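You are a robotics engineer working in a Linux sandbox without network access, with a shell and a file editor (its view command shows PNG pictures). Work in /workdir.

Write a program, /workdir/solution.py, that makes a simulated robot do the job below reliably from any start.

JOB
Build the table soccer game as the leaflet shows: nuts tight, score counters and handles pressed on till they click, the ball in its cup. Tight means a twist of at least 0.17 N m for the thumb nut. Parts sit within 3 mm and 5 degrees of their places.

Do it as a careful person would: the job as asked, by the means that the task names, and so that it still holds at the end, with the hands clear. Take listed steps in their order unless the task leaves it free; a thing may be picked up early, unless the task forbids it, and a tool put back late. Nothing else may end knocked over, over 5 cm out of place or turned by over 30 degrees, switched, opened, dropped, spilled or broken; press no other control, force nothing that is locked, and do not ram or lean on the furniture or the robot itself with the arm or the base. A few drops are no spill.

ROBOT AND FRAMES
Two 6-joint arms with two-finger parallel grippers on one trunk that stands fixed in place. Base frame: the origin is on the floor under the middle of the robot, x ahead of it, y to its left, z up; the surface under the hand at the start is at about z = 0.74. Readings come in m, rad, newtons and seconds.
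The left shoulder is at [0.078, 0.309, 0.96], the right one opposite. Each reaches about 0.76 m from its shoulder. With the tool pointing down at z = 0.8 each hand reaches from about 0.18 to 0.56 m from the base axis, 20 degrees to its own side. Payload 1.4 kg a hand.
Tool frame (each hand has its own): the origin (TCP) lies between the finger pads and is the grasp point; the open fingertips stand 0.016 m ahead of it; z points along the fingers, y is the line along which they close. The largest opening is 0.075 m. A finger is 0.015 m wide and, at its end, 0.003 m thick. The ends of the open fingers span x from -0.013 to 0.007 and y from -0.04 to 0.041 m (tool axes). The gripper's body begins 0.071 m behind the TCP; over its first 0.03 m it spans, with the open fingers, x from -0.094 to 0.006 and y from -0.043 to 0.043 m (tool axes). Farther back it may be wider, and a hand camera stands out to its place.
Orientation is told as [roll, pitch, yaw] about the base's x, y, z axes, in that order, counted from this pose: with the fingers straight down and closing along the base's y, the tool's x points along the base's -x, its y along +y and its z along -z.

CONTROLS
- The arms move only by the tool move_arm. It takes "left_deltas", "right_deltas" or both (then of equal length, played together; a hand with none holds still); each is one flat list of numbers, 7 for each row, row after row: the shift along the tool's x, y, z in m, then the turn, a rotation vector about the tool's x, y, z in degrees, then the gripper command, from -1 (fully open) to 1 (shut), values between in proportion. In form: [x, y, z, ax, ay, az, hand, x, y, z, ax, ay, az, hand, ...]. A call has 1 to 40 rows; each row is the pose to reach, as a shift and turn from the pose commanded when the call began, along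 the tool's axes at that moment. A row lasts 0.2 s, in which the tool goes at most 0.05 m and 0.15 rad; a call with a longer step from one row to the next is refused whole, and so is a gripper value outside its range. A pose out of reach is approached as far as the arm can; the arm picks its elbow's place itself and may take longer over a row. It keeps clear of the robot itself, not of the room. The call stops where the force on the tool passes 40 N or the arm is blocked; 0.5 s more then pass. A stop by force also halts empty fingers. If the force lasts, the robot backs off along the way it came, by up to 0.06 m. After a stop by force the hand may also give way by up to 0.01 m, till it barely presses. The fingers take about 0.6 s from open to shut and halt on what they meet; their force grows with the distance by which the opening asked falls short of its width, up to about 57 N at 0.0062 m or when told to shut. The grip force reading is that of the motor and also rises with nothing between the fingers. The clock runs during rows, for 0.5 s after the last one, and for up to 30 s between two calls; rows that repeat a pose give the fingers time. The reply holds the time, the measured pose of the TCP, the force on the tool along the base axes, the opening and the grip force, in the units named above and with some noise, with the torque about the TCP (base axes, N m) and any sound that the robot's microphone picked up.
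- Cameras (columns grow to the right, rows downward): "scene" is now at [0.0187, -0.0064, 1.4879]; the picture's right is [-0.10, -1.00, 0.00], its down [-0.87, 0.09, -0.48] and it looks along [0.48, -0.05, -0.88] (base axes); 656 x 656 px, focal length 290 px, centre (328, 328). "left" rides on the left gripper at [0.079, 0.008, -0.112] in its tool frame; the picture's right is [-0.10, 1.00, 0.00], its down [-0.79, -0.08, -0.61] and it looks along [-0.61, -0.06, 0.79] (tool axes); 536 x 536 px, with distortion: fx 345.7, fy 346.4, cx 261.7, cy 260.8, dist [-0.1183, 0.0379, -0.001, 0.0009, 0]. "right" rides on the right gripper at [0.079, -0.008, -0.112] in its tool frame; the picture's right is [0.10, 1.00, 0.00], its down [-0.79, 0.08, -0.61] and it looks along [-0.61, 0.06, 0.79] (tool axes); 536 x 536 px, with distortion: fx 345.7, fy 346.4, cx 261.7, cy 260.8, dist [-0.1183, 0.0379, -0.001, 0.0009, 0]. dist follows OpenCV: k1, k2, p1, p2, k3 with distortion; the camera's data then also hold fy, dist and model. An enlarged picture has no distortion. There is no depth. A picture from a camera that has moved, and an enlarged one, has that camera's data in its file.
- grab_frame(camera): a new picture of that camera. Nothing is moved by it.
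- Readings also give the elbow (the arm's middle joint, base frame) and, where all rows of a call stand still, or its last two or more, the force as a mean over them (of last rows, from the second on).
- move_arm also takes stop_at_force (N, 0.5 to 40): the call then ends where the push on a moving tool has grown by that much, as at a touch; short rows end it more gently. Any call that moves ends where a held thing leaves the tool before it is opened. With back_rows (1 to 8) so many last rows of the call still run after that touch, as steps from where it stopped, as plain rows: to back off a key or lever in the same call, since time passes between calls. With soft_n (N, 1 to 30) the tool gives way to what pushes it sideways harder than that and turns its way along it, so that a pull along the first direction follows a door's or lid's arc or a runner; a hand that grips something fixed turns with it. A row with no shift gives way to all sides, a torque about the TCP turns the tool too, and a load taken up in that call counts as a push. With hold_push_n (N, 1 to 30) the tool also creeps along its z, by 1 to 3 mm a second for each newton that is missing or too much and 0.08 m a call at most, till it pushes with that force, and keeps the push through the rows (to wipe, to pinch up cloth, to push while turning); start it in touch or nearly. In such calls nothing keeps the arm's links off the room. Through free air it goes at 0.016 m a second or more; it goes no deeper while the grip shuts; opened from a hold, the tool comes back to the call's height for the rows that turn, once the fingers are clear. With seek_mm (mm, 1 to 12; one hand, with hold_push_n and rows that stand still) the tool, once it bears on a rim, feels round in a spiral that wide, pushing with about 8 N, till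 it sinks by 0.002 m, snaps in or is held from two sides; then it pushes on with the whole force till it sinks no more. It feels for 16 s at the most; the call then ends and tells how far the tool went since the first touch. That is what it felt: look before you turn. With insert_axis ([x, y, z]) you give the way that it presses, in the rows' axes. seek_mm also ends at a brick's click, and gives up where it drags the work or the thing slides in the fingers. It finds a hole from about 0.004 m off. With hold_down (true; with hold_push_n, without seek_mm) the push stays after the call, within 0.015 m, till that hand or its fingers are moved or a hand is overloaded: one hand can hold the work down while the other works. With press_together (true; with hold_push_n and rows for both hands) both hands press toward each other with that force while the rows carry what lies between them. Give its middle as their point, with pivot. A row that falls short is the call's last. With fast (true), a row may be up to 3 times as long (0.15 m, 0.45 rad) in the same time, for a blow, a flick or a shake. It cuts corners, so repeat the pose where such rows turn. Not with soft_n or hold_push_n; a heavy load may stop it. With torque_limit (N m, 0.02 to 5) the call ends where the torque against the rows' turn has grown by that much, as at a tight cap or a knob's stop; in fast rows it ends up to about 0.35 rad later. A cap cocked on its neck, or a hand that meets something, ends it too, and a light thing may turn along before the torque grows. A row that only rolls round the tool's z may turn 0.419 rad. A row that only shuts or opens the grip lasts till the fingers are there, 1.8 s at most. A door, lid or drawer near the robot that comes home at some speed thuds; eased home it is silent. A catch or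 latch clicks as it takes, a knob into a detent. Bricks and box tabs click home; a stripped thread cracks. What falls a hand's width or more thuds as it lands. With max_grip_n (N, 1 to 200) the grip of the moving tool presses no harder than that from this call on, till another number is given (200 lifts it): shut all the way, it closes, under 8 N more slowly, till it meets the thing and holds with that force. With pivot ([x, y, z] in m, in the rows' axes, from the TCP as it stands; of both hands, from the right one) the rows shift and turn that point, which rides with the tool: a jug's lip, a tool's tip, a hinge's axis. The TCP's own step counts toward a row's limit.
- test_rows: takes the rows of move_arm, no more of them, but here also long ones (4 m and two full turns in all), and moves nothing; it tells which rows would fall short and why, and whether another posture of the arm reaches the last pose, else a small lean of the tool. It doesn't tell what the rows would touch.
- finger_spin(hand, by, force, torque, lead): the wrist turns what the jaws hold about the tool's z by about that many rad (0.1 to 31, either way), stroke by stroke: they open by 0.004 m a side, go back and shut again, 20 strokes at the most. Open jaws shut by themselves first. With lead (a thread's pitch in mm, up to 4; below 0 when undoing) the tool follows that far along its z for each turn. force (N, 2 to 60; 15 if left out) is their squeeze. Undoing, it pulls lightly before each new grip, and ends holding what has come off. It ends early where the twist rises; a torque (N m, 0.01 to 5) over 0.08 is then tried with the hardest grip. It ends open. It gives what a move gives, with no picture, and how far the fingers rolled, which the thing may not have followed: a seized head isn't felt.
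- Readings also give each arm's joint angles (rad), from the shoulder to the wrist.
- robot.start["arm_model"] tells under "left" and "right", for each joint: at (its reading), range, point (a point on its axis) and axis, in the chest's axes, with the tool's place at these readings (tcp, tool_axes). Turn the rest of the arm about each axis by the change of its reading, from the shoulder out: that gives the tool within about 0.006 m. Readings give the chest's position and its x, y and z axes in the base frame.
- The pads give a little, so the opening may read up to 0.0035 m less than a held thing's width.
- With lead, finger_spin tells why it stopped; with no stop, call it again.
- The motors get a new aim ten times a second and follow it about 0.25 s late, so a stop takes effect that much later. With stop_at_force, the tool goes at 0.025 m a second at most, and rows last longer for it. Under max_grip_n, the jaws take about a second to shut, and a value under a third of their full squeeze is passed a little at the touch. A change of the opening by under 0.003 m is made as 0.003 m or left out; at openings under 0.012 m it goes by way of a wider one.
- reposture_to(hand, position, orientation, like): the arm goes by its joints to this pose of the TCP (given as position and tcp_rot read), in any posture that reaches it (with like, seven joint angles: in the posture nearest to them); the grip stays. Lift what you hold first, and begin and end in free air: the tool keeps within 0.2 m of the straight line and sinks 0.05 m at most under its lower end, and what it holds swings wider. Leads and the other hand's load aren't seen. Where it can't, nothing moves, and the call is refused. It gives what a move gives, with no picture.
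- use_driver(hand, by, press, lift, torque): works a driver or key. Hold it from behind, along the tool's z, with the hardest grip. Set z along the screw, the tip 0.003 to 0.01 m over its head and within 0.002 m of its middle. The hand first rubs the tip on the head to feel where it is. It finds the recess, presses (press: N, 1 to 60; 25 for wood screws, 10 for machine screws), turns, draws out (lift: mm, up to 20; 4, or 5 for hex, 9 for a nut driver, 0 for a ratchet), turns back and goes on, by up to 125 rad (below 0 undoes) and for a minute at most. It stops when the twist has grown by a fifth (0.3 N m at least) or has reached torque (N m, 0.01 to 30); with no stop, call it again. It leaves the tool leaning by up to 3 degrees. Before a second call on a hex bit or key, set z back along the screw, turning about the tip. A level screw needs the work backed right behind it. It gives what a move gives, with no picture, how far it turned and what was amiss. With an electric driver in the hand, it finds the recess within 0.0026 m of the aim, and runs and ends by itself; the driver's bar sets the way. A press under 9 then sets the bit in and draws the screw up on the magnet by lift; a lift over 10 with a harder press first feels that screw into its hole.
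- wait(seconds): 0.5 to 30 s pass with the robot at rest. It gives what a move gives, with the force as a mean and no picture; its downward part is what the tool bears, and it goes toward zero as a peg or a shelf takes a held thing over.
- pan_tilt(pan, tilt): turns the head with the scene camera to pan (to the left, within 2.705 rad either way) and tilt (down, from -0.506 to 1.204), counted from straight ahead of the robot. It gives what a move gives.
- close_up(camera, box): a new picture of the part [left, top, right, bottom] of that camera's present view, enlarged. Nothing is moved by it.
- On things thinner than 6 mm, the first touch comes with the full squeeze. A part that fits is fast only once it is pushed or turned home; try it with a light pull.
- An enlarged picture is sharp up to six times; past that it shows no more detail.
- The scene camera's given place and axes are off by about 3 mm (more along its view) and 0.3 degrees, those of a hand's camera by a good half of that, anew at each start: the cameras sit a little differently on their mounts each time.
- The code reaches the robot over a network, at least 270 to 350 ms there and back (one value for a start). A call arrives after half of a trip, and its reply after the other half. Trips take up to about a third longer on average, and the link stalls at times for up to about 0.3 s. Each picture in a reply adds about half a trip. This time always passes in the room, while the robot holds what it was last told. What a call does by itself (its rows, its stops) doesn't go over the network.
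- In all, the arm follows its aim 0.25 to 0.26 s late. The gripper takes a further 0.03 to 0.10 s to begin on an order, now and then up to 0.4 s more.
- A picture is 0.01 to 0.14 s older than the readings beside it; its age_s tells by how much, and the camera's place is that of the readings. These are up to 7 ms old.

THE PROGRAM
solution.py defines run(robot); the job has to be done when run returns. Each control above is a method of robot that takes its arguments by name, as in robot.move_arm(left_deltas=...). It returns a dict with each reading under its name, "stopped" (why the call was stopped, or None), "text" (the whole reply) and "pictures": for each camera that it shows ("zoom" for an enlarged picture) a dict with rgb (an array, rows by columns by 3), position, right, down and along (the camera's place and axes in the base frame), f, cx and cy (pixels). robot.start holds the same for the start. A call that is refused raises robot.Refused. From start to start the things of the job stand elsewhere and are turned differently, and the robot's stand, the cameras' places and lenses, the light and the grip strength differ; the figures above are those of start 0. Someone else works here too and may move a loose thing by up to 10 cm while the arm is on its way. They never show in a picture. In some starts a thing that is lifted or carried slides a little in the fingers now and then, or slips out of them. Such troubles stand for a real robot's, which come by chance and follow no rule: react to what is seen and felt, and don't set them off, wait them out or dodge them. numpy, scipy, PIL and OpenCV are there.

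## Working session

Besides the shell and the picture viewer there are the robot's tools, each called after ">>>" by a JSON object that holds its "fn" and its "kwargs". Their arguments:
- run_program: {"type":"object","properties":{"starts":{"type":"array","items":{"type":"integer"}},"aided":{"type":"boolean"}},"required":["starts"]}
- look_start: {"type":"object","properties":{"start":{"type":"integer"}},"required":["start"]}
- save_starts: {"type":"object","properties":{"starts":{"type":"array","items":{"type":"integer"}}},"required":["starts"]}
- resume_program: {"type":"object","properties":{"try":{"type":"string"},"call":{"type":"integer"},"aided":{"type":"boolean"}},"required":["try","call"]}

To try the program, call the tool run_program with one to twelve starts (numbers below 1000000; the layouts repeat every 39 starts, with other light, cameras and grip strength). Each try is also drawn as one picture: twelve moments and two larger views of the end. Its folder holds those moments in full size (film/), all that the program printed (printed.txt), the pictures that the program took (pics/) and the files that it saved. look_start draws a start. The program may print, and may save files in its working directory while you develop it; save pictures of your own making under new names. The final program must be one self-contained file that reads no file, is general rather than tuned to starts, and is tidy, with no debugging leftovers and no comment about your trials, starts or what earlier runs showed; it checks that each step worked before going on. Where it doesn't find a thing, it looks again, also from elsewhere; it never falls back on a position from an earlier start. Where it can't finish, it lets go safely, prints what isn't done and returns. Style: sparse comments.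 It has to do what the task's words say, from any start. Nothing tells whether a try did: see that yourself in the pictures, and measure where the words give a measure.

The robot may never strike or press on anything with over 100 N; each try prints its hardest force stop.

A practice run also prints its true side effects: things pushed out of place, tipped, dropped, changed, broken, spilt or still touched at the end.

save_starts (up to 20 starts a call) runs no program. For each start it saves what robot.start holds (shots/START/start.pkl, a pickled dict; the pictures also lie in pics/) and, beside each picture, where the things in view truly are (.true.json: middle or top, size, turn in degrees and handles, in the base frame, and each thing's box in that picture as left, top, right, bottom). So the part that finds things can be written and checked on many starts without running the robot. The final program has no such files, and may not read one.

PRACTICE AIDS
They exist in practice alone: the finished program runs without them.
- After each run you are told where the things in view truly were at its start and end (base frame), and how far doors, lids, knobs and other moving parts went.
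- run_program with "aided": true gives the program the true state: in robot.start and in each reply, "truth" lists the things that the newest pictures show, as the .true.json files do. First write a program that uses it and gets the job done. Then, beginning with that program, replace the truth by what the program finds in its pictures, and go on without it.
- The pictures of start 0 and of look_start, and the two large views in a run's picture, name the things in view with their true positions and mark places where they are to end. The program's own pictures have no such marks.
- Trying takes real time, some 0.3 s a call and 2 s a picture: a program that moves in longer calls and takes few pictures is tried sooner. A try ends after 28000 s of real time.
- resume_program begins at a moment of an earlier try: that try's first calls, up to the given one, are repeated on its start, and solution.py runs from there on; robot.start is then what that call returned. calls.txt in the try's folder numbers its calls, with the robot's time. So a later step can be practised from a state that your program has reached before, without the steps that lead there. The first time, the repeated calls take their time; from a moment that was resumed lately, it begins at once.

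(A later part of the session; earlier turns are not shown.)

View /tmp/a.png

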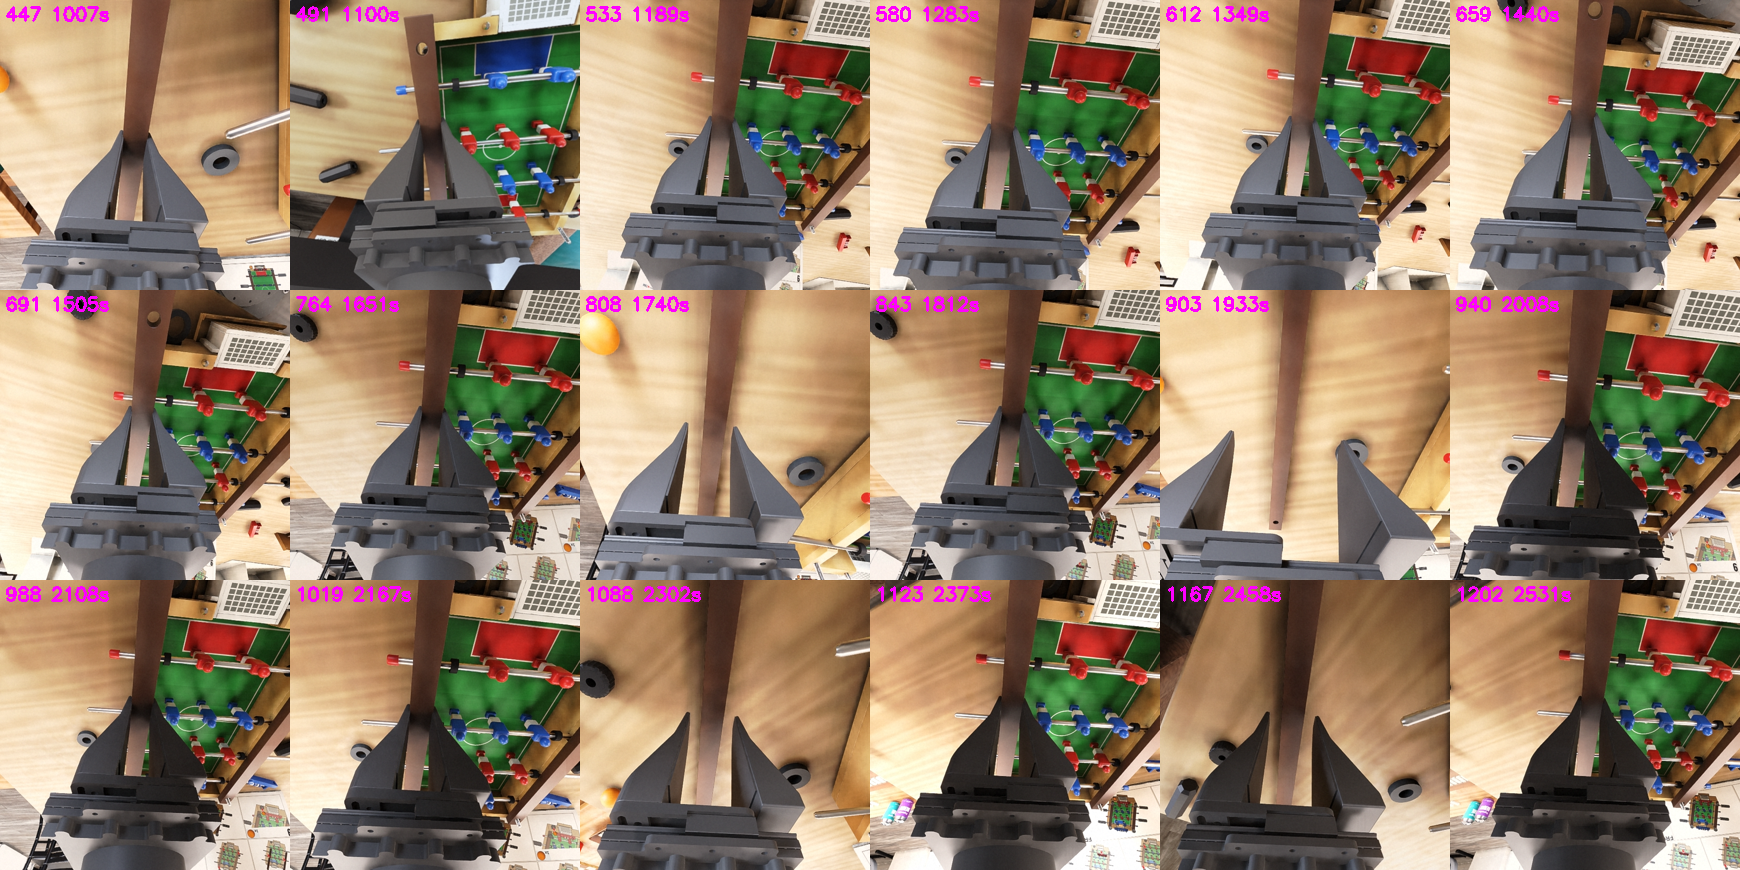

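View /tmp/b.png

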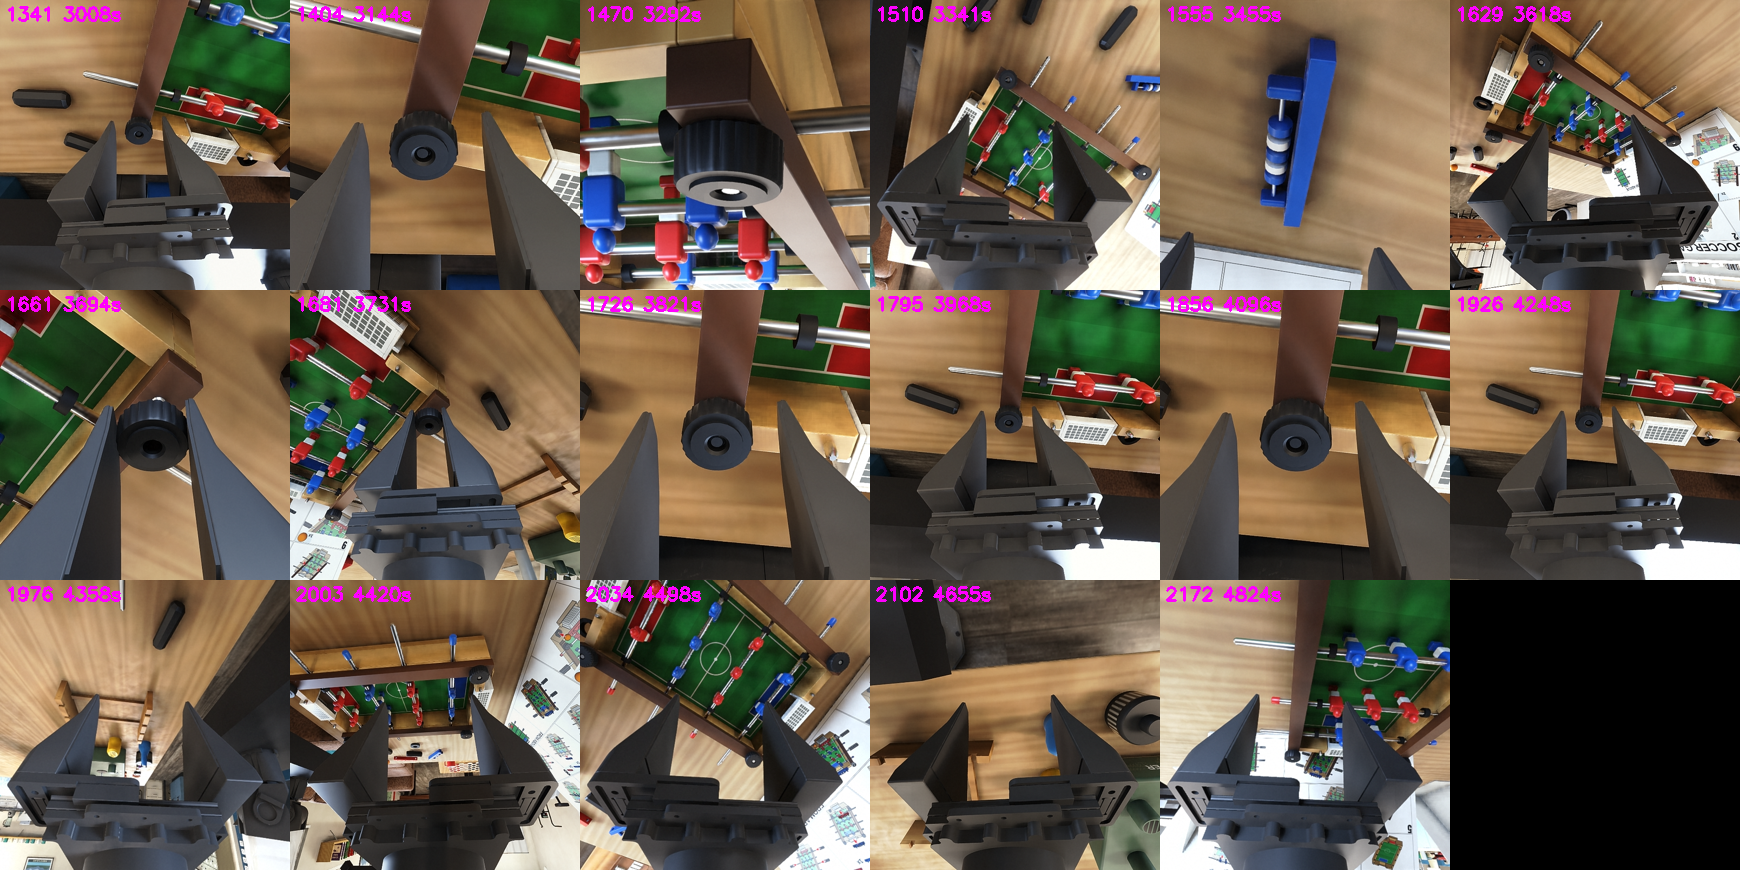

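```bash
cd /workdir && ls -la && wc solution.py && ls /tmp/src_059 2>/dev/null; ls -d /tmp/src_* 2>/dev/null; nproc; free -g
```

```text
total 180
drwxr-xr-x   9 agent agent   4096 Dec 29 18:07 .
drwxr-xr-x  22 root  root    4096 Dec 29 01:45 ..
drwxr-xr-x   2 agent agent   4096 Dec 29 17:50 __pycache__
drwxr-xr-x   2 agent agent   4096 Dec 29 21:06 dev
drwxr-xr-x   2 agent agent   4096 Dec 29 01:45 pics
drwxr-xr-x 170 agent agent   4096 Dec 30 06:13 runs
drwxr-xr-x  29 agent agent   4096 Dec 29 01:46 shots
-rw-r--r--   1 agent agent 138094 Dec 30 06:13 solution.py
drwxr-xr-x   2 agent agent   4096 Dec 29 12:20 src
drwxr-xr-x   3 agent agent   4096 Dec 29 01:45 start0
  2651  17917 138094 solution.py
a_base.py
a_kin.py
b_solid.py
c_parts.py
c_tints.py
c_types.py
d_fit.py
e_arm.py
f_calib.py
g_find.py
h_scene.py
i_plan.py
j_hands.py
k_job.py
/tmp/src_042
/tmp/src_044
/tmp/src_046
/tmp/src_048
/tmp/src_049
/tmp/src_049b
/tmp/src_052
/tmp/src_053
/tmp/src_054
/tmp/src_057
/tmp/src_059
/tmp/src_before10
/tmp/src_before8
/tmp/src_before9
2
               total        used        free      shared  buff/cache   available
Mem:               3           0           3           0           0           3
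Swap:              0           0           0
```

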